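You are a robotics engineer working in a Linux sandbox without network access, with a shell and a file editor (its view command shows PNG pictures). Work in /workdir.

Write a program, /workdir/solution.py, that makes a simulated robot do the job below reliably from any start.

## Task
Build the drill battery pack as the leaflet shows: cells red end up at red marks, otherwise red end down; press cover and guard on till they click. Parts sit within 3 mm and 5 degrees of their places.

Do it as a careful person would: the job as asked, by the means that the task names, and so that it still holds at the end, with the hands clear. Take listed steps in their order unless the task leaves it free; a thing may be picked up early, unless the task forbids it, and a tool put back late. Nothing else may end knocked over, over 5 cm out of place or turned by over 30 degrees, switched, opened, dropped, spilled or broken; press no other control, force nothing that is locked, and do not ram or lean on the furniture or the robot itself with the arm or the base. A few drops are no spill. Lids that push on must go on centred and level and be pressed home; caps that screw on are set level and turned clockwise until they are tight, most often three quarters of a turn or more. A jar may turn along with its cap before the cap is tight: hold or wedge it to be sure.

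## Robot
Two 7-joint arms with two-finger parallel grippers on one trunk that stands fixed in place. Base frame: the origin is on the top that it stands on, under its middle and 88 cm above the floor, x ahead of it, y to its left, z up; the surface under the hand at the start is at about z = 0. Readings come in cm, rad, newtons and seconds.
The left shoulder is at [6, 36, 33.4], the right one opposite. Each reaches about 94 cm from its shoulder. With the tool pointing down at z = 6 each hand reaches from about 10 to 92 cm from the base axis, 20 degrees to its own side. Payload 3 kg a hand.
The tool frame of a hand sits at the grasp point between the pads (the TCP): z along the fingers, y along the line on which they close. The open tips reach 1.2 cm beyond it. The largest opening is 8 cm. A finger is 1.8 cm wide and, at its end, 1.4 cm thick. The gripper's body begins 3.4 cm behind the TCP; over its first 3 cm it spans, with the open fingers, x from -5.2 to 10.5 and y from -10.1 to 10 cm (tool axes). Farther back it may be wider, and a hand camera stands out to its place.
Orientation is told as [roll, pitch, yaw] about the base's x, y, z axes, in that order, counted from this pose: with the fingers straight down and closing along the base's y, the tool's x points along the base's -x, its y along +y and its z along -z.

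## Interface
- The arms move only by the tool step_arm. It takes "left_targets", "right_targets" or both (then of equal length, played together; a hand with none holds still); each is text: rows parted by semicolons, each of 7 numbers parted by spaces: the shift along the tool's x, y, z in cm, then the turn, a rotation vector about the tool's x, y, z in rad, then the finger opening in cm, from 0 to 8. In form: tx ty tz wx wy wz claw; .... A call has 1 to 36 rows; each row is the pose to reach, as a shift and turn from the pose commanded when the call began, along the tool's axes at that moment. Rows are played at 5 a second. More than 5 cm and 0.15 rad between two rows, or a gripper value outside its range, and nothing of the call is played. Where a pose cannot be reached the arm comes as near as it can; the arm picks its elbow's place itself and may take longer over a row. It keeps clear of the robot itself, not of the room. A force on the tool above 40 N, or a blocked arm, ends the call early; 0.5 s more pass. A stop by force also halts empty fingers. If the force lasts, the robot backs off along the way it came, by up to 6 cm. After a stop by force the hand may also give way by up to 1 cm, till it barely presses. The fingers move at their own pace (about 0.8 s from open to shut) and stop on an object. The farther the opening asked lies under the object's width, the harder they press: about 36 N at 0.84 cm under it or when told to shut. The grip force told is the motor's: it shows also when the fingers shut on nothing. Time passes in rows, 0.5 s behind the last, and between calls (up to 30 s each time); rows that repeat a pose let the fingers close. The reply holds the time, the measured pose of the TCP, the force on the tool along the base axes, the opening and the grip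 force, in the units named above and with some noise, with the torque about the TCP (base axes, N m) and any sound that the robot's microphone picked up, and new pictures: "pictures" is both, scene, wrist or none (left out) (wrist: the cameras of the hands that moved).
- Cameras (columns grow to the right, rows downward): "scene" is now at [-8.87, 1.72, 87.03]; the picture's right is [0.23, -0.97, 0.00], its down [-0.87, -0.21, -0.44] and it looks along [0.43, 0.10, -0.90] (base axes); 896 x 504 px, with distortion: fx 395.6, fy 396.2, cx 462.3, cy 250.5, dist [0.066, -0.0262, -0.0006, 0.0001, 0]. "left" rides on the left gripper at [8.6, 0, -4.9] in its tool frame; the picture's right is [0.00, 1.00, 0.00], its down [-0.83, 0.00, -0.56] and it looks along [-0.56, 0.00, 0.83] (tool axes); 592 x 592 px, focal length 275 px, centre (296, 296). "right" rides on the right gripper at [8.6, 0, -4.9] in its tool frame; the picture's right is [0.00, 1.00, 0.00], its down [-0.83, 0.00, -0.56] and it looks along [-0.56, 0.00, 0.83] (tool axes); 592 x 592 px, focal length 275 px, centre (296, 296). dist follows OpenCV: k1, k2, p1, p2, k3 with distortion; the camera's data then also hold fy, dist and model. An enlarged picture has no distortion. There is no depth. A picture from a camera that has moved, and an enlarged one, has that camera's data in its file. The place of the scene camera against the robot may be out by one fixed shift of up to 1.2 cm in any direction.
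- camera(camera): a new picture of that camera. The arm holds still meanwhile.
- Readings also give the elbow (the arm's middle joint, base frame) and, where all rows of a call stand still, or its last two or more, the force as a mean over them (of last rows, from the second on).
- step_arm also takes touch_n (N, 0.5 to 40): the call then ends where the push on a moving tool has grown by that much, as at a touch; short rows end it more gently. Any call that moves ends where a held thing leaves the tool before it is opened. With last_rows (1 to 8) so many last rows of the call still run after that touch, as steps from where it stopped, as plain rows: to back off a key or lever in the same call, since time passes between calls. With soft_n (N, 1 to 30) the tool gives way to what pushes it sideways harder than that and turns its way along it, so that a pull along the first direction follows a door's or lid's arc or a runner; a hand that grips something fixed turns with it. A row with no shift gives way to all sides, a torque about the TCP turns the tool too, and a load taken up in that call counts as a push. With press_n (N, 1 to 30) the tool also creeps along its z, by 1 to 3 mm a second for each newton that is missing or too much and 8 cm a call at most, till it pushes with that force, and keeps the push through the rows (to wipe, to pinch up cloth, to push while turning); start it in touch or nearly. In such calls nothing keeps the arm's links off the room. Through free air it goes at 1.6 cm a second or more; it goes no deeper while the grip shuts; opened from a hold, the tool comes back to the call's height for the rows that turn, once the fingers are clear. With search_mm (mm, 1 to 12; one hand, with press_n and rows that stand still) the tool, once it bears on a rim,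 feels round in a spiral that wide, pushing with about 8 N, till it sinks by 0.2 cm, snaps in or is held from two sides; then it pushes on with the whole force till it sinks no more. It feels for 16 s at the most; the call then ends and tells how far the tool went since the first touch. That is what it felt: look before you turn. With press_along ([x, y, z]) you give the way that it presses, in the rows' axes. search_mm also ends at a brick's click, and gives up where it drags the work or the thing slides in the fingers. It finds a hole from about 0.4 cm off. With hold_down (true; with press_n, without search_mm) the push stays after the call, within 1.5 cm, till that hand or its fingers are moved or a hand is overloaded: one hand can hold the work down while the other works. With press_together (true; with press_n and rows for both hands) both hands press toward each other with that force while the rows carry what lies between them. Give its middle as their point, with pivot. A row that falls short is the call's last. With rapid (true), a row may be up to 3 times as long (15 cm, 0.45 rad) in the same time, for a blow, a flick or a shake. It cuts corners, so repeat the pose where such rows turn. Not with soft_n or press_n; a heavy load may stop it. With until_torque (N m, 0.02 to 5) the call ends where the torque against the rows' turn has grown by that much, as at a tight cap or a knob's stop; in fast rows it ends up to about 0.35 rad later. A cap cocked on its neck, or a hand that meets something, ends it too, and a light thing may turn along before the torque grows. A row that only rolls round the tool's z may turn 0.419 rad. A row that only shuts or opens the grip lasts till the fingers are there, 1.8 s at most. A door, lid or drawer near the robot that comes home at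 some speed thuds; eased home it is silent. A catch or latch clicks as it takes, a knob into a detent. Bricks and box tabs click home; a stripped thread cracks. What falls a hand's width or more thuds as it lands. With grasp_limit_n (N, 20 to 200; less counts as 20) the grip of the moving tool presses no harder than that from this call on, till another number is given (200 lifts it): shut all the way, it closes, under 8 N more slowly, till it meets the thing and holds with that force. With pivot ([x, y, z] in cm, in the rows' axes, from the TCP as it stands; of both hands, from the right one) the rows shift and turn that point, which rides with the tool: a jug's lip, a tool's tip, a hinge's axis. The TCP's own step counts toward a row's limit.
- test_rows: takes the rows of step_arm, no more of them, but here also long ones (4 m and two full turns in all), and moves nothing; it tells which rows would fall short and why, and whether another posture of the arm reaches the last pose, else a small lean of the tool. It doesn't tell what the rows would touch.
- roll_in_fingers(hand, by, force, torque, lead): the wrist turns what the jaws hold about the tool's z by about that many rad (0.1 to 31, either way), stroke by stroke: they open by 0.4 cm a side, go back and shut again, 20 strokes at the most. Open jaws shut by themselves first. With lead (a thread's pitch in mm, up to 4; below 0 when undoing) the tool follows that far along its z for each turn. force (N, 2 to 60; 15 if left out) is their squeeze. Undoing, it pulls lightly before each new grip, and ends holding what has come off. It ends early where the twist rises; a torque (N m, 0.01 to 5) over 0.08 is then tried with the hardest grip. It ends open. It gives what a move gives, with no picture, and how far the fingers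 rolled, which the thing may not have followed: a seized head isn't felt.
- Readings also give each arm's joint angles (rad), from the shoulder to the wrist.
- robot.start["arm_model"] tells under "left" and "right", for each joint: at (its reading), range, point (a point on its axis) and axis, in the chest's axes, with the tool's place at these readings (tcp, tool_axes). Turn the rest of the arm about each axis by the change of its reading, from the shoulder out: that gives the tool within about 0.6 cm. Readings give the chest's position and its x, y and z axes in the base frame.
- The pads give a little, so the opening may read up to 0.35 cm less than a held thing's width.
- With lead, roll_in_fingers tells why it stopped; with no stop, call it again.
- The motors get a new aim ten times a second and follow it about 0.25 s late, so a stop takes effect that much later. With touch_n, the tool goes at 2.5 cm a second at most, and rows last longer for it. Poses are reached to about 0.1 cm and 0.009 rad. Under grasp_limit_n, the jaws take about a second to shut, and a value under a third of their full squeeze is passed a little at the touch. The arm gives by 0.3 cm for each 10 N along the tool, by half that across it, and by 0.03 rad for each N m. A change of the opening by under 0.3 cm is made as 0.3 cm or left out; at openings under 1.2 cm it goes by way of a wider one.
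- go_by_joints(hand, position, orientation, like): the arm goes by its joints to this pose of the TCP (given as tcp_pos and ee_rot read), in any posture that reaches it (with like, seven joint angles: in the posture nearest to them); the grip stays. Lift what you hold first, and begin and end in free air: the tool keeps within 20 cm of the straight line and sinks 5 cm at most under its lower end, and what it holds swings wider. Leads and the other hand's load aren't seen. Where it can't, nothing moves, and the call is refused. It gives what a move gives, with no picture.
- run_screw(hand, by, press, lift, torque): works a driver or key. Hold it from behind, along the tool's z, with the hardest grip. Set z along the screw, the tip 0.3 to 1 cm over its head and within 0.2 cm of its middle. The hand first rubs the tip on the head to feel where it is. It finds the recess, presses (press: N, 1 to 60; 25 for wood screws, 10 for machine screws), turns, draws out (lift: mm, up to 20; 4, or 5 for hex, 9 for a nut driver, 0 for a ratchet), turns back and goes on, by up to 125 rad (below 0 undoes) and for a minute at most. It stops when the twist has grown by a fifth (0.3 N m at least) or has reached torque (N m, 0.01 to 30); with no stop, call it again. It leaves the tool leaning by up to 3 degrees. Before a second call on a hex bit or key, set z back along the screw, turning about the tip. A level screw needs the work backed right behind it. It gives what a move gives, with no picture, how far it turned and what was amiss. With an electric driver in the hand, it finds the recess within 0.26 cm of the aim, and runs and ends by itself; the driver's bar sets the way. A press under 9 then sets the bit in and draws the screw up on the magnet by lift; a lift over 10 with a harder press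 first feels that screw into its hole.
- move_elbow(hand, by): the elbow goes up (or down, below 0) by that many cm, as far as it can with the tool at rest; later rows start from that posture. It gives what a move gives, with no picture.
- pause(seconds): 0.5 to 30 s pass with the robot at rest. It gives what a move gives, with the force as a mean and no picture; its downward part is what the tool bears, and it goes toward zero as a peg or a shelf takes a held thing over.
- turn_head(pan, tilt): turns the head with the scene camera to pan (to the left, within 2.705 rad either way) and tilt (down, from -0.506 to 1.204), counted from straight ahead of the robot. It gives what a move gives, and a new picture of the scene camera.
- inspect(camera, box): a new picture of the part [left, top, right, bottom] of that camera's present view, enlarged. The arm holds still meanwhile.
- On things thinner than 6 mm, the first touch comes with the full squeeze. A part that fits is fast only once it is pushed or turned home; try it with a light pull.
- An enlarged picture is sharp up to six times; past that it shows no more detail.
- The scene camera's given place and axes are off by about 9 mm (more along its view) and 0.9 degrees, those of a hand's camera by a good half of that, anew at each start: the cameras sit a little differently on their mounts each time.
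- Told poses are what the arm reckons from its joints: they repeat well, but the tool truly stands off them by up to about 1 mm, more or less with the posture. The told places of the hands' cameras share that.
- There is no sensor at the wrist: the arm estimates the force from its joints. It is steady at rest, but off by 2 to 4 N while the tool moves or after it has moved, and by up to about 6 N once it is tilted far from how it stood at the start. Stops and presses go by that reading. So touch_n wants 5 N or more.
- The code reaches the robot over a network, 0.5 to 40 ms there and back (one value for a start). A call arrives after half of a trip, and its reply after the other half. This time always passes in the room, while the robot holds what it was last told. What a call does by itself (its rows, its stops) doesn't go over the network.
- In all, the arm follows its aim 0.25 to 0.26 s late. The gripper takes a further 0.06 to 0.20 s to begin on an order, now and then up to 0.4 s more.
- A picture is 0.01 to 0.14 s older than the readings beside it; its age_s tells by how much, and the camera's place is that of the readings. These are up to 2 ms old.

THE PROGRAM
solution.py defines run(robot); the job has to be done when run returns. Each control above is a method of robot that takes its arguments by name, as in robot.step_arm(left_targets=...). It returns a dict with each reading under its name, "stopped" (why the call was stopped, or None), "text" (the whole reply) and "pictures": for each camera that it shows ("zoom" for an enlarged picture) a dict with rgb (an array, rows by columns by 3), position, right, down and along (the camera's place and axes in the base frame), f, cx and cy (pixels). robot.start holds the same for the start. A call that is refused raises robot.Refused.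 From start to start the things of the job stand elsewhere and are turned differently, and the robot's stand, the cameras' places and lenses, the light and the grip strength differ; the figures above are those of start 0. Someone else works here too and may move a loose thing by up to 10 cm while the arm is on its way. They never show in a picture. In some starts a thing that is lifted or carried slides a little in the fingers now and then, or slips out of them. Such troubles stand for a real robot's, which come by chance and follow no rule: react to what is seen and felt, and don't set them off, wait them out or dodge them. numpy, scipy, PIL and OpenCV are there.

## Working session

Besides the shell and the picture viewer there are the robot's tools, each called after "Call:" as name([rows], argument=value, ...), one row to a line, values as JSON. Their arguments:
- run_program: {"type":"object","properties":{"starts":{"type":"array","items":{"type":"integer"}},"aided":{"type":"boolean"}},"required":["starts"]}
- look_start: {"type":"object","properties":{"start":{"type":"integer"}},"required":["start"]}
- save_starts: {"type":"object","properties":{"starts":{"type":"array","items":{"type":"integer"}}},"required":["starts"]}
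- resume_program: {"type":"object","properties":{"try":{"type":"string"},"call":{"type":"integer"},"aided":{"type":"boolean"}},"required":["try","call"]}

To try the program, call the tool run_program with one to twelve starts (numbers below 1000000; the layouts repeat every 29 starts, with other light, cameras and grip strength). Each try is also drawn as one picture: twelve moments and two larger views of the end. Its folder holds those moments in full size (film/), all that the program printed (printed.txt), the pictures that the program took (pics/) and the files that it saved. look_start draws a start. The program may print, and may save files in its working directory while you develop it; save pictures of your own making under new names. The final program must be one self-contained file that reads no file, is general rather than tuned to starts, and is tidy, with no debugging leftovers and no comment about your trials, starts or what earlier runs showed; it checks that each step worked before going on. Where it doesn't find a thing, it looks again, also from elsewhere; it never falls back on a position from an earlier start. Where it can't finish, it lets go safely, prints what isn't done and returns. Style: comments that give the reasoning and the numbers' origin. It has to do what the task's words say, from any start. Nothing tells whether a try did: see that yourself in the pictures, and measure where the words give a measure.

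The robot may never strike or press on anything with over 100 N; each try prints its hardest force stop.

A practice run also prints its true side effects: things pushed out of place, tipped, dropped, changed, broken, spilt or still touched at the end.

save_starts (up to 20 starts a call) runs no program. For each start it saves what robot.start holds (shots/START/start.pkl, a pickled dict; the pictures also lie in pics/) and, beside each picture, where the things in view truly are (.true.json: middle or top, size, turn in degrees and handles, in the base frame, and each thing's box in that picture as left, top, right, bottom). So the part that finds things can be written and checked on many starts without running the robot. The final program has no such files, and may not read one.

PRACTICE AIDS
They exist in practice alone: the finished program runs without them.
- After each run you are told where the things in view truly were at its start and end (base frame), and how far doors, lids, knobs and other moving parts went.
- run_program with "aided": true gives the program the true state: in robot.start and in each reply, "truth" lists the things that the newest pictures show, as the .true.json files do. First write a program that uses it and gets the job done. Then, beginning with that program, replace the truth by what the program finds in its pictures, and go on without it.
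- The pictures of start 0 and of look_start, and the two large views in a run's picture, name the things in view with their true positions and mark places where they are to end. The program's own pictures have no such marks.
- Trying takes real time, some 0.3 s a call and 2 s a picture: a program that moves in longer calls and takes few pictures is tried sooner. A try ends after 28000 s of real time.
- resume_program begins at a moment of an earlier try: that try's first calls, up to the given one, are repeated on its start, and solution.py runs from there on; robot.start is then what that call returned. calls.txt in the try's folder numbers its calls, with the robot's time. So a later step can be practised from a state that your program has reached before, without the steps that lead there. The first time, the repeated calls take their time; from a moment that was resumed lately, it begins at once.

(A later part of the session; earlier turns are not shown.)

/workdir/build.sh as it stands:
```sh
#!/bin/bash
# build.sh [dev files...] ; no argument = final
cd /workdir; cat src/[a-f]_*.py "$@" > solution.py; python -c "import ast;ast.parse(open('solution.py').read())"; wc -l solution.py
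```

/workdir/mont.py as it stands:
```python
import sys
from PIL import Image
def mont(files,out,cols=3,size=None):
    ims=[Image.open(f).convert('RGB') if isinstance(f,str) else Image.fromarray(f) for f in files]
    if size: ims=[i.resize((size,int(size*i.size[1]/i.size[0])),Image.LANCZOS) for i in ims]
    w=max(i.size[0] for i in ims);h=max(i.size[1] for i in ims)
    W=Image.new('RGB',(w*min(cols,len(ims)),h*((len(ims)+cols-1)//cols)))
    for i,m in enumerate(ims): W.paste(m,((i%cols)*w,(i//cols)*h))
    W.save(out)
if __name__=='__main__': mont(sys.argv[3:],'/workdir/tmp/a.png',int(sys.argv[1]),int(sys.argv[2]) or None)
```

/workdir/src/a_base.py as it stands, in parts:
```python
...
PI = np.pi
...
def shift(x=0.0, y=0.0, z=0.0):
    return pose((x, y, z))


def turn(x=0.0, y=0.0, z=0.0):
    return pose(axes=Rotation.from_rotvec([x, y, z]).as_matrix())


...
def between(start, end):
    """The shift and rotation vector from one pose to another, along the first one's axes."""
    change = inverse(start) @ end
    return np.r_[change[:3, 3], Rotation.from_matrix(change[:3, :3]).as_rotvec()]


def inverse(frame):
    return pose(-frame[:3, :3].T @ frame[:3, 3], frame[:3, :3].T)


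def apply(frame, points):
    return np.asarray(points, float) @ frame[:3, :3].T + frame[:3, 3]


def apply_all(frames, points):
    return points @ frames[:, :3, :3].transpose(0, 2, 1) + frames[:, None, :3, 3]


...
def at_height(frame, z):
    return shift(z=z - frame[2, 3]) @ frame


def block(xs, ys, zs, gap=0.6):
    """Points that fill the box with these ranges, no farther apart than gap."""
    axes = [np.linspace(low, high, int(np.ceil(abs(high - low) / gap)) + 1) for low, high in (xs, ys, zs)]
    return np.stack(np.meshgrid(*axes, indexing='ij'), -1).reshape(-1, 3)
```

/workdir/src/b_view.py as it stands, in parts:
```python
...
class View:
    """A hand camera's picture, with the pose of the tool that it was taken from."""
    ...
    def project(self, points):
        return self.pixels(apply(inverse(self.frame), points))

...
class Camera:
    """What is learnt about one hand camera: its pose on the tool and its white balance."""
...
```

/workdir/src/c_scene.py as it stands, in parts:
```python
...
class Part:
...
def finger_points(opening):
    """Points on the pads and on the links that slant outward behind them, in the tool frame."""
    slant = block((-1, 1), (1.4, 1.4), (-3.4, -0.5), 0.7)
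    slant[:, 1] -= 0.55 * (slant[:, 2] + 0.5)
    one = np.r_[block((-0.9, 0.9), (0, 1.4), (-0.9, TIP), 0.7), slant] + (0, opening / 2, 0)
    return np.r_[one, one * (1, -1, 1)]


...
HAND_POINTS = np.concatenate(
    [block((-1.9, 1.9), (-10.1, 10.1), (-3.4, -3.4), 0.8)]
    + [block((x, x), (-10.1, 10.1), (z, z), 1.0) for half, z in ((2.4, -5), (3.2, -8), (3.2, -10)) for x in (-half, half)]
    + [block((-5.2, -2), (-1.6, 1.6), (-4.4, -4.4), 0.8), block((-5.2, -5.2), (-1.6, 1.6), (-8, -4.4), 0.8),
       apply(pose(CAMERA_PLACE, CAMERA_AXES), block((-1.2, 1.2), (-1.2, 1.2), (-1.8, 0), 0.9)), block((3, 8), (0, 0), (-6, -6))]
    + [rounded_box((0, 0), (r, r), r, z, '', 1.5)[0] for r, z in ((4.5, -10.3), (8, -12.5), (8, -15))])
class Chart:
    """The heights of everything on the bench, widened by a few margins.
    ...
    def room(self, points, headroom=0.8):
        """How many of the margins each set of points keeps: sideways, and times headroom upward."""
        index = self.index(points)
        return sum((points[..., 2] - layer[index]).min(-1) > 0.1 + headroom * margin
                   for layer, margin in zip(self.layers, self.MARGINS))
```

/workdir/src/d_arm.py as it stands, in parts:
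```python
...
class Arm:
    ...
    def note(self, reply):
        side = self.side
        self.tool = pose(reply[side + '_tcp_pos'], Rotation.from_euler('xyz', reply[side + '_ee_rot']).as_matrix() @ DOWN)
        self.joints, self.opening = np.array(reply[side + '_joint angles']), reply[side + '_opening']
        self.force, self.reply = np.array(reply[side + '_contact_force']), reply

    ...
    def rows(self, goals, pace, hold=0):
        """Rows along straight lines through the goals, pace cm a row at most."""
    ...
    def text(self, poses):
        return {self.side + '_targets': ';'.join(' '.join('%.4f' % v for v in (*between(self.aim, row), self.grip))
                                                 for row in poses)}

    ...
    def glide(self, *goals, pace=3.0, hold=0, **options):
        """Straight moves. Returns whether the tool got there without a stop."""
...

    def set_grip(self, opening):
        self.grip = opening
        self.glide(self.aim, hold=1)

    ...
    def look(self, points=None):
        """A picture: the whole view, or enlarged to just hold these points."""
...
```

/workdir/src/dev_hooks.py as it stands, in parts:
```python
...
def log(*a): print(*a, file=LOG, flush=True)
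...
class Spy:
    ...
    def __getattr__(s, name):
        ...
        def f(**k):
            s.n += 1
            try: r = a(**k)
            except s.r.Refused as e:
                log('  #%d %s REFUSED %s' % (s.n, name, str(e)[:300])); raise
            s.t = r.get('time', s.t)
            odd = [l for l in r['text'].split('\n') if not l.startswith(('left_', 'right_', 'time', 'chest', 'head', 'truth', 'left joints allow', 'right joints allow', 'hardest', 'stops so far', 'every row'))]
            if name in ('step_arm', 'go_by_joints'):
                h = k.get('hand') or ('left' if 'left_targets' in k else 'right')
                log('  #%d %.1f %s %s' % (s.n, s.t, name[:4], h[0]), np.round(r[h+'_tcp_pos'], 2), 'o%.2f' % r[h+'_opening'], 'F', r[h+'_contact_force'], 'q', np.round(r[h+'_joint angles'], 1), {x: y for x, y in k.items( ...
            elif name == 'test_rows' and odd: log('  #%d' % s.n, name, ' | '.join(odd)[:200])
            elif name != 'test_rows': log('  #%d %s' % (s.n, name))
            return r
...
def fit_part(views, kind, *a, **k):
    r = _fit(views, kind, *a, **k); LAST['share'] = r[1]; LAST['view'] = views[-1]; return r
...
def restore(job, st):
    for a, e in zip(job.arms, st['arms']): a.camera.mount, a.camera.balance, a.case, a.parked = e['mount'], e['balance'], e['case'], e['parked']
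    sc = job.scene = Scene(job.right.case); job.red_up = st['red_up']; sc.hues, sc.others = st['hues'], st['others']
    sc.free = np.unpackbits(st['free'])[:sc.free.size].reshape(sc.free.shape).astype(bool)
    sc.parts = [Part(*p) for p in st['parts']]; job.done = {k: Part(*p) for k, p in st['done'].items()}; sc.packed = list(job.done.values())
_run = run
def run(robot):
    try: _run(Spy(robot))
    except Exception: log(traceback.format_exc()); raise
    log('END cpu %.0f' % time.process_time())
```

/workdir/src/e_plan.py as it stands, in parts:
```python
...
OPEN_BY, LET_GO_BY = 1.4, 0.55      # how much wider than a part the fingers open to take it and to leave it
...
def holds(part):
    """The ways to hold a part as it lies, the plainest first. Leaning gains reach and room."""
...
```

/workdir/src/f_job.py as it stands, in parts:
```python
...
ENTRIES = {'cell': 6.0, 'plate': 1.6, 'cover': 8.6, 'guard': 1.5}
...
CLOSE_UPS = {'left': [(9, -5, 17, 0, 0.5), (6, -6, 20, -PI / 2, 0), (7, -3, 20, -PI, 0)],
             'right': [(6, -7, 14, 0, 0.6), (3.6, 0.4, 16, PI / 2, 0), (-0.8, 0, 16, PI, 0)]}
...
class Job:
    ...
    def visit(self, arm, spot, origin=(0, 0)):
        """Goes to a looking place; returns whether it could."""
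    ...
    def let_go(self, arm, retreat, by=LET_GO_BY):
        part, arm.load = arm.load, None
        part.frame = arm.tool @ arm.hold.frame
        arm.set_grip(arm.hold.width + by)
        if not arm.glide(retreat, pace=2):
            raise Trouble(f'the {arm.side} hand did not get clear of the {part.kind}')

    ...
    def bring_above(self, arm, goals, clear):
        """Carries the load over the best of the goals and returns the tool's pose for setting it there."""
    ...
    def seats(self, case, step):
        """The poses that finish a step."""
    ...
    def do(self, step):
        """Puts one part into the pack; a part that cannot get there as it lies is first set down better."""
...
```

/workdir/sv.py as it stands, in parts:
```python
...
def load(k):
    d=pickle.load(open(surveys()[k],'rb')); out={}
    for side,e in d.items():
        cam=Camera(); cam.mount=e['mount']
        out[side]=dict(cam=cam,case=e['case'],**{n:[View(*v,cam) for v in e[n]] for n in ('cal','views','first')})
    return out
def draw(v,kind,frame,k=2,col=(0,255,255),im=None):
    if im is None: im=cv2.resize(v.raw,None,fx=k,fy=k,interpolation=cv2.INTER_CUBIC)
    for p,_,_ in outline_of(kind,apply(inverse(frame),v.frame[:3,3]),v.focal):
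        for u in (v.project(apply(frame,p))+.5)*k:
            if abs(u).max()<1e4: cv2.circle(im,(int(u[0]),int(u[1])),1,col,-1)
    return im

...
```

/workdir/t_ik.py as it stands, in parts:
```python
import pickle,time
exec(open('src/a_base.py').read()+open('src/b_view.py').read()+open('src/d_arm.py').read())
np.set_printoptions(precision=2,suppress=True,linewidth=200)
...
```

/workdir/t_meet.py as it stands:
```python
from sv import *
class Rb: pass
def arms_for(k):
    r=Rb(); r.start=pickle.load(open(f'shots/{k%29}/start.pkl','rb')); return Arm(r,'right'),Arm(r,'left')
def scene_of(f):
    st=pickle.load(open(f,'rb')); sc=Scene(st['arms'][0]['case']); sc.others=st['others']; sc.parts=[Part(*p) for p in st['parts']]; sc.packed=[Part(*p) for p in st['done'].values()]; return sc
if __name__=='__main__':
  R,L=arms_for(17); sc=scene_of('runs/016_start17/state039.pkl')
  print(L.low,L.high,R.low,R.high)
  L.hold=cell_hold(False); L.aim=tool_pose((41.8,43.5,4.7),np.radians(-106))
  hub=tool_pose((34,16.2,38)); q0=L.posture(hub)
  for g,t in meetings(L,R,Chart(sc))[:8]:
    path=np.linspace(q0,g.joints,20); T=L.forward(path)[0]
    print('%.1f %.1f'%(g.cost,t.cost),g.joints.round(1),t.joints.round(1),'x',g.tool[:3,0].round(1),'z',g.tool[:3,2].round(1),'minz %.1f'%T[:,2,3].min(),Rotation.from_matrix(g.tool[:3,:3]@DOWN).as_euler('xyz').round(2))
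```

```bash
cd /workdir && sed -n '86,110p;148,190p' runs/016_start17/log.txt | cut -c1-140 | grep -v "camera\|inspect"
```

```text
  held 1.00 [ 0.134 -0.008 -0.074] [-0.002 -0.005 -0.   ]
  #75 110.6 step r [29.81 13.2  11.08] o2.15 F [0.2, -1.8, -0.8] q [ 1.   0.4  0.1  2.2 -0.1  0.6 -0.4]  
  #76 114.2 step r [29.86 13.17  5.1 ] o2.15 F [-0.6, 0.6, 0.8] q [ 1.1  0.5  0.   2.2 -0.   0.4 -0.4] {'touch_n': 8} stopped in row 14 (rig
  #77 115.3 step r [29.86 13.17  5.09] o2.73 F [-0.8, 1.3, 0.4] q [ 1.1  0.5  0.   2.2 -0.   0.4 -0.4]  
  #78 117.0 step r [29.82 13.11 16.05] o2.73 F [0.1, 1.5, -2.0] q [ 1.1  0.2  0.1  2.2 -0.   0.7 -0.4]  
STEP (1, 1) after call 78 cpu 17
 route cell [28.97  29.51   3.046] [0. 0. 1.] r c0.1 tilt0.00 yaw105 -> r c0.1 tilt0.00 yaw90
  #79 go_by_joints REFUSED it found no way there; nothing moved
  #80 118.0 step r [29.7  13.1  21.99] o2.73 F [1.3, -0.2, -0.6] q [ 1.   0.1  0.1  2.2 -0.   0.8 -0.4]  
  #81 go_by_joints REFUSED it found no way there; nothing moved
  #82 119.0 step r [29.69 13.04 30.02] o2.73 F [2.8, 0.5, 0.1] q [ 1.   0.   0.1  2.1 -0.   1.  -0.4]  
  #83 120.7 go_b r [28.92 29.55 30.  ] o2.73 F [0.0, -0.4, -0.4] q [ 1.3  0.5 -0.   1.5  0.   1.2 -0.6]  
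  #84 123.6 step r [29.01 29.51 10.66] o3.65 F [0.2, 1.5, -0.6] q [ 0.8  0.8  0.5  1.6 -0.5  0.9 -0.3]  
  refit 0.93 [0.026 0.014 0.007] [-0.    -0.001 -0.005]
  #87 127.0 step r [28.97 29.51  4.67] o3.65 F [0.5, -0.7, 1.6] q [ 0.8  0.9  0.5  1.6 -0.5  0.8 -0.3] {'touch_n': 8} 
  #88 128.3 step r [28.98 29.51  4.68] o2.15 F [0.8, -0.5, 2.0] q [ 0.8  0.9  0.5  1.6 -0.5  0.8 -0.3]  
  #89 129.5 step r [29.   29.51 16.03] o2.15 F [1.1, 0.1, -1.1] q [ 0.8  0.7  0.6  1.6 -0.4  1.  -0.3]  
  #90 131.4 go_b r [29.87 10.37 15.98] o2.15 F [-1.3, 0.8, -2.5] q [ 1.1  0.2 -0.   2.3  0.   0.6 -0.5]  
  held 0.97 [ 0.062 -0.011 -0.079] [ 0.002 -0.005  0.   ]
  #92 132.6 step r [29.83 10.48 11.02] o2.15 F [0.2, 0.3, -0.3] q [ 1.1  0.3 -0.   2.3  0.   0.5 -0.5]  
  #93 136.2 step r [29.87 10.45  5.1 ] o2.15 F [-1.2, -0.1, 1.1] q [ 1.1  0.5 -0.   2.3  0.   0.4 -0.5] {'touch_n': 8} stopped in row 14 (ri
  #94 137.3 step r [29.87 10.46  5.1 ] o2.73 F [-1.2, 0.6, 0.7] q [ 1.1  0.5 -0.   2.3  0.   0.4 -0.5]  
  #95 139.0 step r [29.86 10.51 16.02] o2.73 F [-1.3, 0.7, -1.3] q [ 1.1  0.2  0.   2.3 -0.   0.6 -0.5]  
  #128 187.9 go_b r [25.72 21.07 37.99] o0.00 F [-1.3, 1.3, 0.3] q [1.1 0.3 0.  1.6 0.4 1.5 1. ]  
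 found True [('co', 37.4, -9.2, 1.0), ('pl', 22.7, -7.6, 1.0), ('gu', 36.6, 5.9, 1.0), ('ce', 41.7, 43.5, 1.0), ('ce', 28.1, 46.5, 1.0), ('c
STEP (-2, -1) after call 129 cpu 22
 route cell [28.663 33.967  3.049] [ 0. -0.  1.] r c0.1 tilt0.00 yaw-2 -> r c0.1 tilt0.00 yaw0
  #130 go_by_joints REFUSED it found no way there; nothing moved
  #131 go_by_joints REFUSED it found no way there; nothing moved
  #132 192.1 go_b r [28.67 34.   29.95] o0.00 F [0.2, -2.5, -0.3] q [ 1.3  0.6 -0.   1.2  0.   1.3  1.3]  
  #133 195.9 step r [28.63 33.97 10.74] o3.60 F [-0.6, -0.8, -0.5] q [ 0.6  1.2  1.   1.3 -1.   1.2  1.7]  
  refit 0.90 [0.064 0.03  0.008] [0.    0.    0.015]
  #136 199.3 step r [28.75 34.03  4.7 ] o3.60 F [-1.3, 0.3, 0.9] q [ 0.6  1.3  1.   1.3 -1.1  1.1  1.7] {'touch_n': 8} 
  #137 200.6 step r [28.75 34.03  4.71] o2.12 F [-1.4, 0.6, 1.2] q [ 0.6  1.3  1.   1.3 -1.1  1.1  1.7]  
  #138 203.0 step r [28.78 33.95 40.05] o2.12 F [0.8, 1.7, -1.1] q [ 0.8  0.9  1.2  0.8 -0.9  1.7  1.6]  
  #139 go_by_joints REFUSED it found no way there; nothing moved
  #140 206.3 go_b r [25.65 18.32 22.  ] o2.12 F [-0.2, 1.3, -0.1] q [ 1.2  0.2  0.1  2.1 -0.   0.8  1.2]  
  held 1.00 [ 0.061 -0.009 -0.069] [ 0.003 -0.    -0.   ]
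  #142 207.9 step r [25.76 18.32 11.03] o2.12 F [0.0, -0.1, -0.3] q [ 1.2  0.4  0.1  2.1 -0.1  0.6  1.3]  
  #143 211.5 step r [25.68 18.29  5.09] o2.12 F [2.4, 1.1, 1.2] q [ 1.2  0.6  0.1  2.1 -0.1  0.5  1.3] {'touch_n': 8} stopped in row 14 (rig
  #144 212.6 step r [25.68 18.29  5.08] o2.73 F [2.8, 1.2, 0.5] q [ 1.2  0.6  0.1  2.1 -0.1  0.5  1.3]  
  #145 214.3 step r [25.74 18.21 16.02] o2.73 F [0.7, 2.5, -1.8] q [ 1.1  0.3  0.1  2.1 -0.   0.7  1.3]  
STEP (-1, -1) after call 145 cpu 23
 route cell [32.12  39.653  3.05 ] [-0.  0. -1.] r c0.1 tilt0.20 yaw46 -> r c1.0 tilt0.20 yaw-90
  #146 go_by_joints REFUSED it found no way there; nothing moved
  #147 215.8 step r [25.78 18.3  22.01] o2.73 F [1.5, -1.6, 0.5] q [ 1.1  0.2  0.1  2.1 -0.   0.8  1.2]  
  #148 go_by_joints REFUSED it found no way there; nothing moved
  #149 216.8 step r [25.8  18.26 30.09] o2.73 F [1.3, 1.0, -2.6] q [ 1.1  0.1  0.1  2.  -0.   1.   1.2]  
  #150 219.1 go_b r [32.16 39.64 29.93] o2.73 F [-0.7, 0.3, 0.3] q [ 1.2  0.8  0.1  1.  -0.2  1.2  0.5]  
  #151 222.7 step r [32.1  39.67 10.71] o3.62 F [0.9, 0.2, -0.9] q [ 0.7  1.4  1.1  1.1 -1.3  1.2  0.9]  
  refit 0.85 [0.151 0.011 0.009] [ 0.002 -0.001  0.004]
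  #154 226.1 step r [32.28 39.65  4.7 ] o3.62 F [-0.2, 0.5, 0.2] q [ 0.7  1.5  1.1  1.  -1.4  1.1  0.9] {'touch_n': 8} 
  #155 227.4 step r [32.29 39.65  4.7 ] o2.15 F [0.0, 0.3, 0.1] q [ 0.7  1.5  1.1  1.  -1.4  1.1  0.9]  
  #156 229.5 step r [32.28 39.62 29.95] o2.15 F [-1.6, 1.2, -3.2] q [ 0.7  1.2  1.3  0.9 -1.2  1.5  0.8]  
  #157 235.9 go_b r [25.69 15.66 30.01] o2.15 F [1.8, 2.5, -1.7] q [ 1.   0.2  0.2  1.9 -0.1  1.3 -3.4]  
  held 0.98 [ 0.097 -0.012 -0.086] [ 0.007  0.006 -0.001]
  #159 238.1 step r [25.73 15.57 11.03] o2.15 F [0.2, -0.2, 0.2] q [ 1.1  0.4  0.1  2.1 -0.2  0.8 -3.4]  
  #160 241.4 step r [25.69 15.62  5.07] o2.15 F [-0.1, 2.6, 3.9] q [ 1.1  0.6  0.1  2.  -0.2  0.7 -3.3] {'touch_n': 8} 
  #161 242.9 step r [25.69 15.62  5.07] o2.75 F [0.7, 1.5, -0.4] q [ 1.1  0.6  0.1  2.  -0.2  0.7 -3.3]  
  #162 244.7 step r [25.73 15.59 16.02] o2.75 F [0.4, -0.2, 0.3] q [ 1.1  0.3  0.2  2.1 -0.2  0.9 -3.4]  
```

```bash
cd /workdir && python - <<'E'
s=open('src/d_arm.py').read()
s=s.replace('''    def set_grip(self, opening):''','''    def push(self, force, rows, **options):
        """Presses straight down for so many rows. Returns whether a click was heard."""
        self.note(self.robot.step_arm(**self.text([self.aim] * rows), press_n=force,
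                                      press_along=(-self.aim[2, :3]).tolist(), **options))
        self.aim = self.tool
        return 'click' in self.reply['text']

    def set_grip(self, opening):''')
open('src/d_arm.py','w').write(s)
s=open('src/dev_hooks.py').read()
s=s.replace("' | '.join(odd)[:330])","' | '.join(odd)[:700 if 'press_n' in k else 200])")
s+='''
def resumed(robot, start, state):
    full = pickle.load(open('/workdir/shots/%d/start.pkl' % (start % 29), 'rb'))
    log('start keys', [k for k in full if k not in robot.start], list(robot.start['pictures']))
    for k in full: robot.start.setdefault(k, full[k])
    robot.start['pictures'] = full['pictures']
    job = Job(Spy(robot)); restore(job, pickle.load(open('/workdir/runs/' + state, 'rb')))
    return job
'''
open('src/dev_hooks.py','w').write(s)
open('src/dev_x3.py','w').write('''
def run(robot):
  try:
    job = resumed(robot, 17, '016_start17/state039.pkl'); sc = job.scene; arm = job.right
    job.left.parked = True; arm.parked = False
    cells = [p for p in sc.parts if p.kind == 'cell']
    steps = [(c, r) for r in (1, -1) for c in range(-2, 3)]
    for p, s in zip(cells, steps):
        p.frame = job.seats(sc.case, s)[0]; sc.parts.remove(p); sc.packed.append(p); job.done[s] = p
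    arm.grip = 0
    arm.push(10, 3, search_mm=3)
    arm.set_grip(2.75); arm.glide(at_height(arm.aim, 16), pace=2)
    def fit_in(arm, step):
        part = arm.load
        tool = job.bring_above(arm, job.seats(arm.case, step), ENTRIES[part.kind])
        job.glide(arm, shift(z=-0.8) @ tool, pace=0.45, touch_n=8)
        z = lambda: log('   part z over case top %.2f' % ((arm.tool @ arm.hold.frame)[2, 3] - arm.case[2, 3]), arm.reply[arm.side + '_torque'])
        z()
        if step != 'plate':
            for f in (6, 12, 20, 30):
                c = arm.push(f, 8); z()
                if c: break
            arm.push(3, 8); z()
            arm.look(apply(arm.case, block((-9, 9), (-5, 5), (0, 6), 20)))
        job.let_go(arm, at_height(arm.aim, max(16, arm.aim[2, 3] + 4)))
        sc.parts.remove(part); sc.packed.append(part); job.done[step] = part
        arm.look()
    job.fit_in = fit_in
    for step in ('plate', 'cover', 'guard'): job.do(step)
    job.visit(arm, CLOSE_UPS['right'][0][:2] + (22, 0, 0.6), arm.case[:2, 3]); arm.look(apply(arm.case, block((-9, 9), (-5, 5), (0, 8), 20)))
  except Exception: log(traceback.format_exc())
''')
E
./build.sh src/dev_hooks.py src/dev_x3.py
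```

```text
1508 solution.py
```

Call:
resume_program(try="016_start17", call=259)

```text
refused: call: 1 to 241 in that try
```

```bash
cd /workdir && tail -12 runs/016_start17/calls.txt; sed -i "s/log('  #%d %s REFUSED %s' % (s.n, name, str(e)\[:300\])); raise/s.n -= 1; log('  %s REFUSED %s' % (name, str(e)[:300])); raise/" src/dev_hooks.py; ./build.sh src/dev_hooks.py src/dev_x3.py
```

```text
230 388.3 s step_arm
231 391.1 s go_by_joints
232 391.1 s inspect
233 392.3 s step_arm
234 395.1 s step_arm
235 396.2 s step_arm
236 397.6 s go_by_joints
237 397.6 s inspect
238 399.0 s step_arm
239 401.4 s step_arm
240 402.5 s step_arm
241 403.6 s step_arm
1508 solution.py
```

Call:
resume_program(try="016_start17", call=234)

```text
start 17: the program ran to its end; ended at 415 s after 17 calls; force stops 0; side effects: none; picture: runs/017_start17/film.png
truly, at the start (base frame, cm): pack cell middle [28.2, 46.5, 3.1], turned 10.0 degrees; pack cell middle [32.3, 39.6, 3.1], turned 90.0 degrees; pack cell middle [28.3, 34.0, 3.1], turned 33.0 degrees; pack cell middle [29.0, 29.5, 3.1], turned 169.0 degrees; pack cell middle [32.3, 24.0, 3.1], turned 90.0 degrees; pack cell middle [41.8, 43.5, 3.1], turned -122.0 degrees; pack cell middle [44.5, 38.9, 2.2], turned 143.0 degrees; pack cell middle [38.5, 34.4, 3.1], turned 90.0 degrees; pack cell middle [38.5, 29.2, 3.1], turned 90.0 degrees; pack cell middle [35.7, 16.5, 3.1], turned -68.0 degrees; link plate middle [22.7, -7.6, 3.2], turned 167.0 degrees; pack cover middle [37.4, -9.2, 4.5], turned -90.0 degrees; contact guard middle [36.6, 5.9, 1.7], turned 156.0 degrees; tire inflator air chuck middle [54.0, 2.0, 14.3], turned -90.0 degrees; tire inflator plug middle [69.7, 15.0, 20.0], turned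 -90.0 degrees; tire inflator middle [53.8, 10.0, 8.2], turned -90.0 degrees
truly, at the end (base frame, cm): pack cell middle [25.8, 7.7, 3.5], turned -50.0 degrees; pack cell middle [25.7, 15.6, 3.5], turned -44.0 degrees; pack cell middle [26.5, 18.2, 4.4], turned 85.0 degrees; pack cell middle [29.8, 10.4, 3.5], turned 154.0 degrees; pack cell middle [29.9, 18.3, 3.5], turned 79.0 degrees; pack cell middle [25.7, 10.3, 3.5], turned -77.0 degrees; pack cell middle [25.7, 12.9, 3.5], turned 96.0 degrees; pack cell middle [29.9, 7.8, 3.5], turned 62.0 degrees; pack cell middle [29.9, 13.0, 3.5], turned 105.0 degrees; pack cell middle [29.9, 15.7, 3.5], turned -8.0 degrees; link plate middle [27.7, 13.0, 7.9], turned -90.0 degrees; pack cover middle [37.4, -9.2, 4.5], turned -90.0 degrees; contact guard middle [36.6, 5.9, 1.7], turned 156.0 degrees; battery case middle [27.8, 13.0, 3.8], turned -90.0 degrees; battery job board middle [31.8, 13.0, 0.8], turned -90.0 degrees; tire inflator pressure dial middle [47.2, 15.5, 6.0], turned to 0.0 degrees (shut 0.0, open 120.0)
truly, parts that move: tire inflator start button slides from 0 (shut) to 4 (open) mm: -0 at the start, -0 to -0 on the way, -0 at the end; tire inflator pressure dial turns from 0 (shut) to 120 (open) degrees: 0 at the start, 0 to 0 on the way, 0 at the end; hydraulic press ram slides from 0 (shut) to 70 (open) mm: 0 at the start, 0 to 0 on the way, 0 at the end; bench vise moving jaw slides from -40 (shut) to 59 (open) mm: 0 at the start, 0 to 0 on the way, 0 at the end
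```

```bash
cd /workdir; cat runs/017_start17/log.txt | cut -c1-900
```

```text
start keys [] []
  #1 395.2 step r [25.81  7.58  5.26] o2.15 F [0.1, 3.4, 0.9] q [ 1.   0.4  0.2  2.5  0.4  0.  -0.9] {'press_n': 10, 'search_mm': 3} the right tool went since the first touch: [0.1, -0.21, 0.03] | stopped in row 3 (right hand): it sank and bears again, or is held from two sides; the commanded pose is now the measured one
  #2 396.4 step r [25.81  7.57  5.25] o2.73 F [0.5, 1.8, 0.7] q [ 1.   0.4  0.2  2.5  0.4  0.  -0.9]  
  #3 398.1 step r [25.79  7.53 15.98] o2.73 F [-0.7, -0.3, -2.2] q [ 1.1  0.1  0.1  2.6  0.3  0.3 -0.7]  
STEP plate after call 3 cpu 1
 route plate [22.704 -7.621  0.904] [ 0. -0.  1.] r c0.7 tilt0.25 yaw77 -> r c0.2 tilt0.25 yaw-180
  #4 400.2 go_b r [20.2  -7.04 15.99] o2.73 F [0.5, 1.8, -1.2] q [ 1.1 -0.2  0.1  2.8 -0.   0.8 -0.2]  
  #5 401.3 step r [20.18 -7.09 10.48] o4.03 F [-0.8, 0.9, -0.3] q [ 1.1 -0.   0.1  2.8 -0.1  0.6 -0.1]  
  #6 camera
  refit 0.89 [-0.013  0.058 -0.015] [ 0.    -0.001 -0.002]
  #8 404.7 step r [20.14 -7.    4.45] o4.03 F [-1.9, 0.8, -1.2] q [ 1.1  0.2  0.1  2.8 -0.2  0.4 -0.1] {'touch_n': 8} 
  #9 405.8 step r [20.15 -7.    4.46] o2.55 F [-1.5, 0.8, -1.0] q [ 1.1  0.2  0.1  2.8 -0.2  0.4 -0.1]  
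  #10 407.0 step r [20.1  -7.01 16.05] o2.58 F [1.0, 0.9, -1.9] q [ 1.  -0.2  0.1  2.8 -0.   0.8 -0.2]  
  #11 409.6 go_b r [27.76 10.42 16.01] o2.58 F [0.9, -0.7, 0.2] q [ 1.2  0.2 -0.   2.4 -0.5  0.5 -1.6]  
  #12 inspect
  held 0.38 [-0.029  0.026 -0.691] [-0.008 -0.28   0.015]
  #13 411.3 step r [27.29 10.43 10.69] o2.52 F [2.0, -7.4, 15.4] q [ 1.3  0.3 -0.1  2.4 -1.1  0.5 -1. ]  
  #14 412.3 step r [27.29 10.44 10.68] o2.52 F [1.2, -0.9, -0.1] q [ 1.3  0.3 -0.1  2.4 -1.1  0.5 -1. ] {'touch_n': 8} stopped in row 2 (right hand): the force on the tool changed by as much as was asked; the commanded pose now lies on the row's line, as far along as the tool got
   part z over case top 4.50 [0.08, -0.06, 0.24]
  #15 413.4 step r [27.19 10.42 10.66] o3.13 F [0.6, -0.5, -1.2] q [ 1.3  0.3 -0.1  2.4 -1.1  0.5 -1. ]  
  #16 414.5 step r [27.22 10.37 16.01] o3.13 F [2.2, 1.1, -2.6] q [ 1.3  0.2 -0.1  2.4 -1.   0.6 -1.1]  
  #17 camera
STEP cover after call 17 cpu 2
 TROUBLE no hand can take the cover
Traceback (most recent call last):
  File "solution.py", line 1506, in run
    for step in ('plate', 'cover', 'guard'): job.do(step)
                                             ~~~~~~^^^^^^
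  File "solution.py", line 1433, in f
    r = old(s, *a, **k)
  File "solution.py", line 1375, in do
    raise Lost(f'no hand can take the {kind}')
<run_path>.Lost: no hand can take the cover
```

View /workdir/runs/017_start17/film.png

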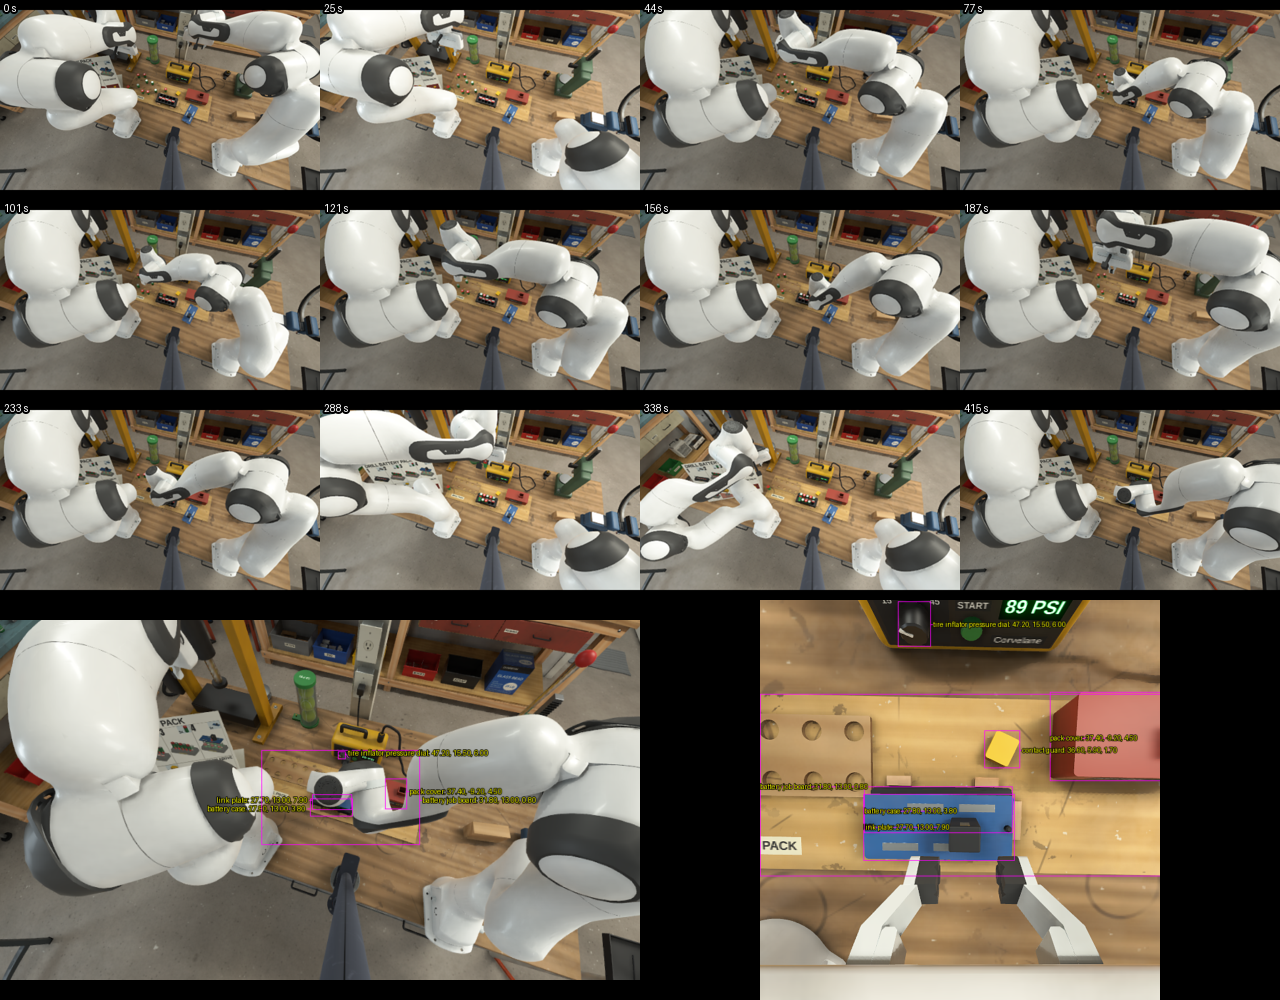

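```bash
cd /workdir && ls runs/017_start17 runs/017_start17/pics | head -40; cat > t_held.py <<'E'
from sv import *
def unpk(t):
    cam=Camera(); cam.mount,cam.balance=t[3],t[4]; return View(t[0],t[1],t[2],cam)
def held(f):
    v,kind,frame=pickle.load(open(f,'rb')); return unpk(v),kind,frame
if __name__=='__main__':
    v,kind,frame=held(sys.argv[1])
    im=draw(v,kind,frame,k=1.5)
    cv2.imwrite('tmp/a.png',im[...,::-1])
E
python t_held.py runs/017_start17/held012.pkl
```

```text
runs/017_start17:
calls.txt
film
film.png
held012.pkl
log.txt
pics
printed.txt
solution.py
state003.pkl
state017.pkl

runs/017_start17/pics:
280_right.json
280_right.png
286_zoom.json
286_zoom.png
291_right.json
291_right.png
```

View /workdir/tmp/a.png

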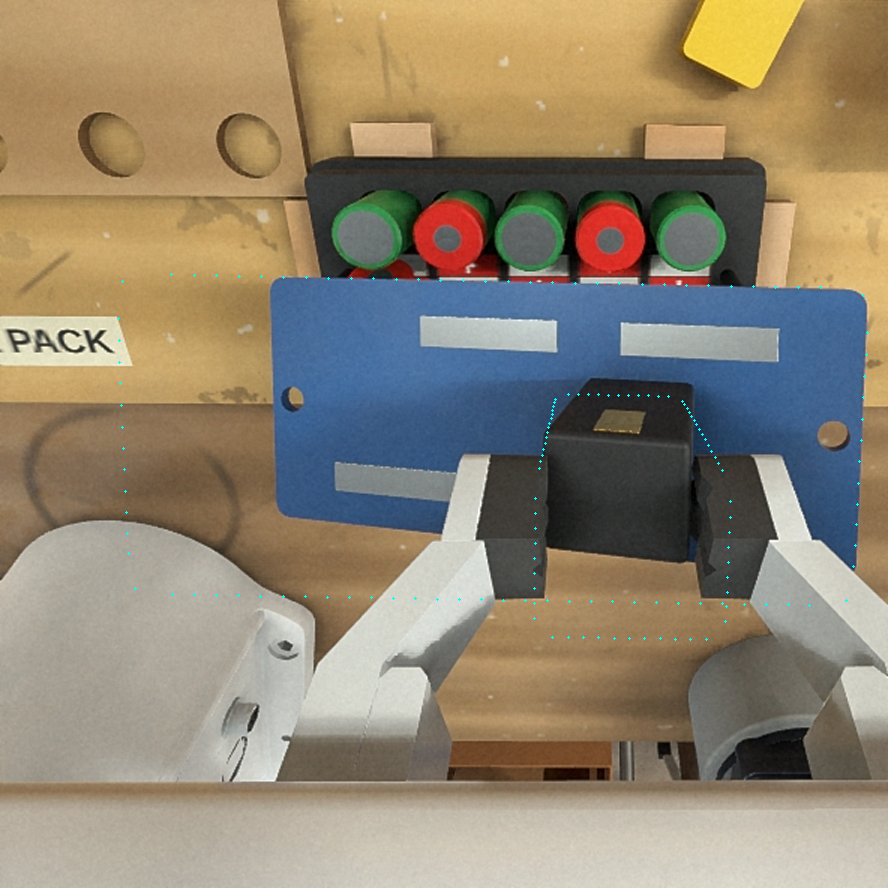

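```bash
cd /workdir && cat > tmp/x.py <<'E'
from t_held import *
v,kind,frame=held('runs/017_start17/held012.pkl')
from scipy.optimize import least_squares
# corners/holes picked by eye (in 1.5x picture)
px=np.array([[292,398],[834,435],[271,277],[867,289],[274,517]])/1.5-.5
P=np.array([[-7.1,0,.3],[7.1,0,.3],[-7.7,3.4,.3],[7.7,3.4,.3],[-7.7,-3.4,.3]])
nom=shift(27.76,13,12.4)@turn(z=-PI/2)
r=least_squares(lambda x:(v.project(apply(nom@step(x),P))-px).ravel(),np.zeros(6)); g=nom@step(r.x)
print(r.x,r.fun)
f,s=fit_part([v],'plate',g,[.5,.5,.5,.2,.2,.2],(.5,.25,.12,.08)); print(s,between(nom,f))
h=[h for h in holds(Part('plate',np.eye(4)))]
for k,hh in enumerate(h[:12]):
    d=(inverse(v.tool)@f); print(k,d[:3,3]-hh.frame[:3,3],Rotation.from_matrix(d[:3,:3]@hh.frame[:3,:3].T).as_rotvec())
print('tcp in plate',apply(inverse(f),v.tool[:3,3]), v.opening, v.tool)
cv2.imwrite('tmp/a.png',draw(v,kind,f,k=1.5)[...,::-1])
E
python tmp/x.py
```

```text
[ 0.748 -1.091 -1.707 -0.312 -0.189  0.024] [-0.21   0.641 -0.033  0.044  0.166 -0.496 -0.041 -0.059  0.136 -0.126]
0.8934426229508197 [ 0.786 -1.126 -1.758 -0.293 -0.181  0.023]
0 [-4.997 -1.79   1.335] [ 0.283 -0.568 -1.564]
1 [-2.397 -4.39   1.335] [-0.826  0.276  2.977]
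2 [ 0.203 -1.79   1.335] [-0.561 -0.28   1.484]
3 [-2.397  0.81   1.335] [-0.18 -0.54 -0.04]
4 [-4.025 -1.79   0.804] [ 0.471 -0.372 -1.501]
5 [-1.506 -4.39   1.447] [-1.2    0.284  2.871]
6 [ 1.013 -1.79   2.09 ] [-0.739 -0.085  1.397]
7 [-1.506  0.81   1.447] [-0.173 -0.291 -0.062]
8 [-5.807 -1.79   2.09 ] [ 0.087 -0.761 -1.611]
9 [-3.288 -4.39   1.447] [-0.446  0.264  3.036]
10 [-0.768 -1.79   0.804] [-0.375 -0.475  1.556]
11 [-3.288  0.81   1.447] [-0.187 -0.789 -0.018]
tcp in plate [ 2.756 -0.469  5.049] 2.58 [[ 0.97   0.005  0.245 27.76 ]
 [ 0.005 -1.     0.003 10.42 ]
 [ 0.245 -0.002 -0.97  16.01 ]
 [ 0.     0.     0.     1.   ]]
```

View /workdir/tmp/a.png

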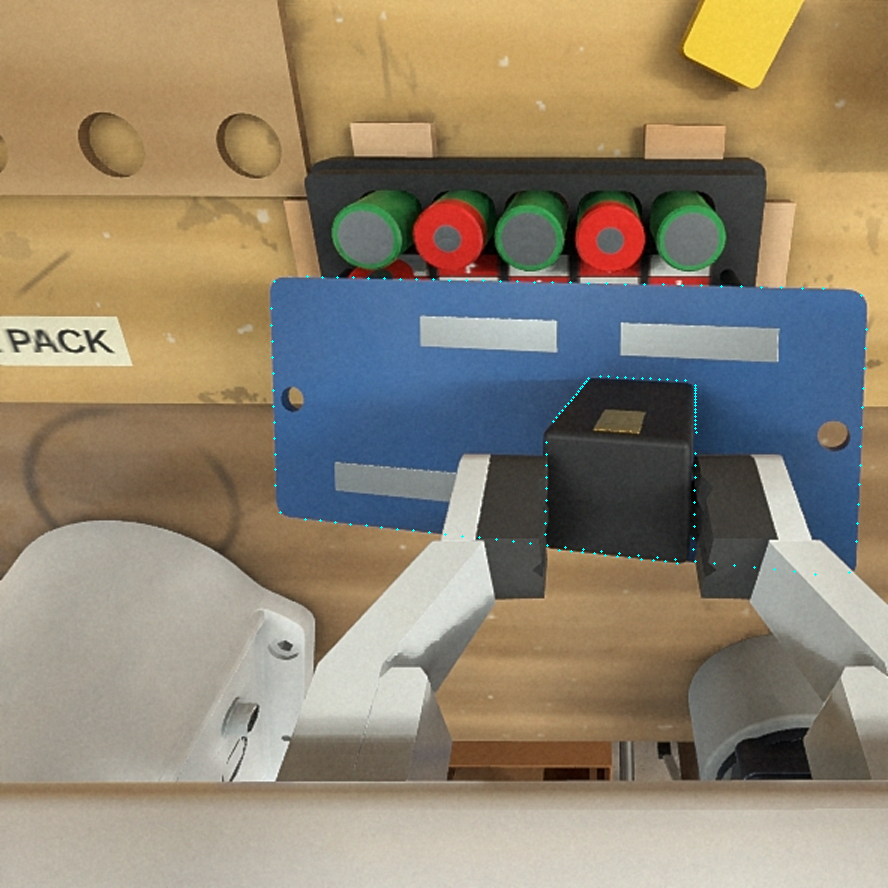

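```bash
cd /workdir && cat > tmp/x.py <<'E'
from t_meet import *
R,L=arms_for(17); sc=scene_of('runs/017_start17/state017.pkl')
cov=[p for p in sc.parts if p.kind=='cover'][0]
ch=Chart(sc)
for h in holds(cov)[:8]:
    t=cov.frame@inverse(h.frame); t=t[None]
    g=(sc.case@shift(z=-1.1)@inverse(h.frame))[None]
    print(ch.room(apply_all(t,finger_points(h.width+OPEN_BY)),0),ch.room(apply_all(t,HAND_POINTS)), ch.room(apply_all(g,finger_points(h.width+.3)),0),ch.room(apply_all(g,HAND_POINTS)))
im=cv2.applyColorMap(np.uint8(np.clip(ch.layers[0].reshape(ch.shape)*20,0,255)),cv2.COLORMAP_JET)[::-1,::-1]
cv2.imwrite('tmp/a.png',cv2.resize(im,None,fx=1.5,fy=1.5))
E
python tmp/x.py
```

```text
[2] [5] [0] [0]
[3] [5] [0] [0]
[2] [5] [0] [0]
[3] [5] [0] [0]
[2] [5] [0] [0]
[3] [5] [0] [0]
[2] [5] [0] [0]
[3] [5] [0] [0]
```

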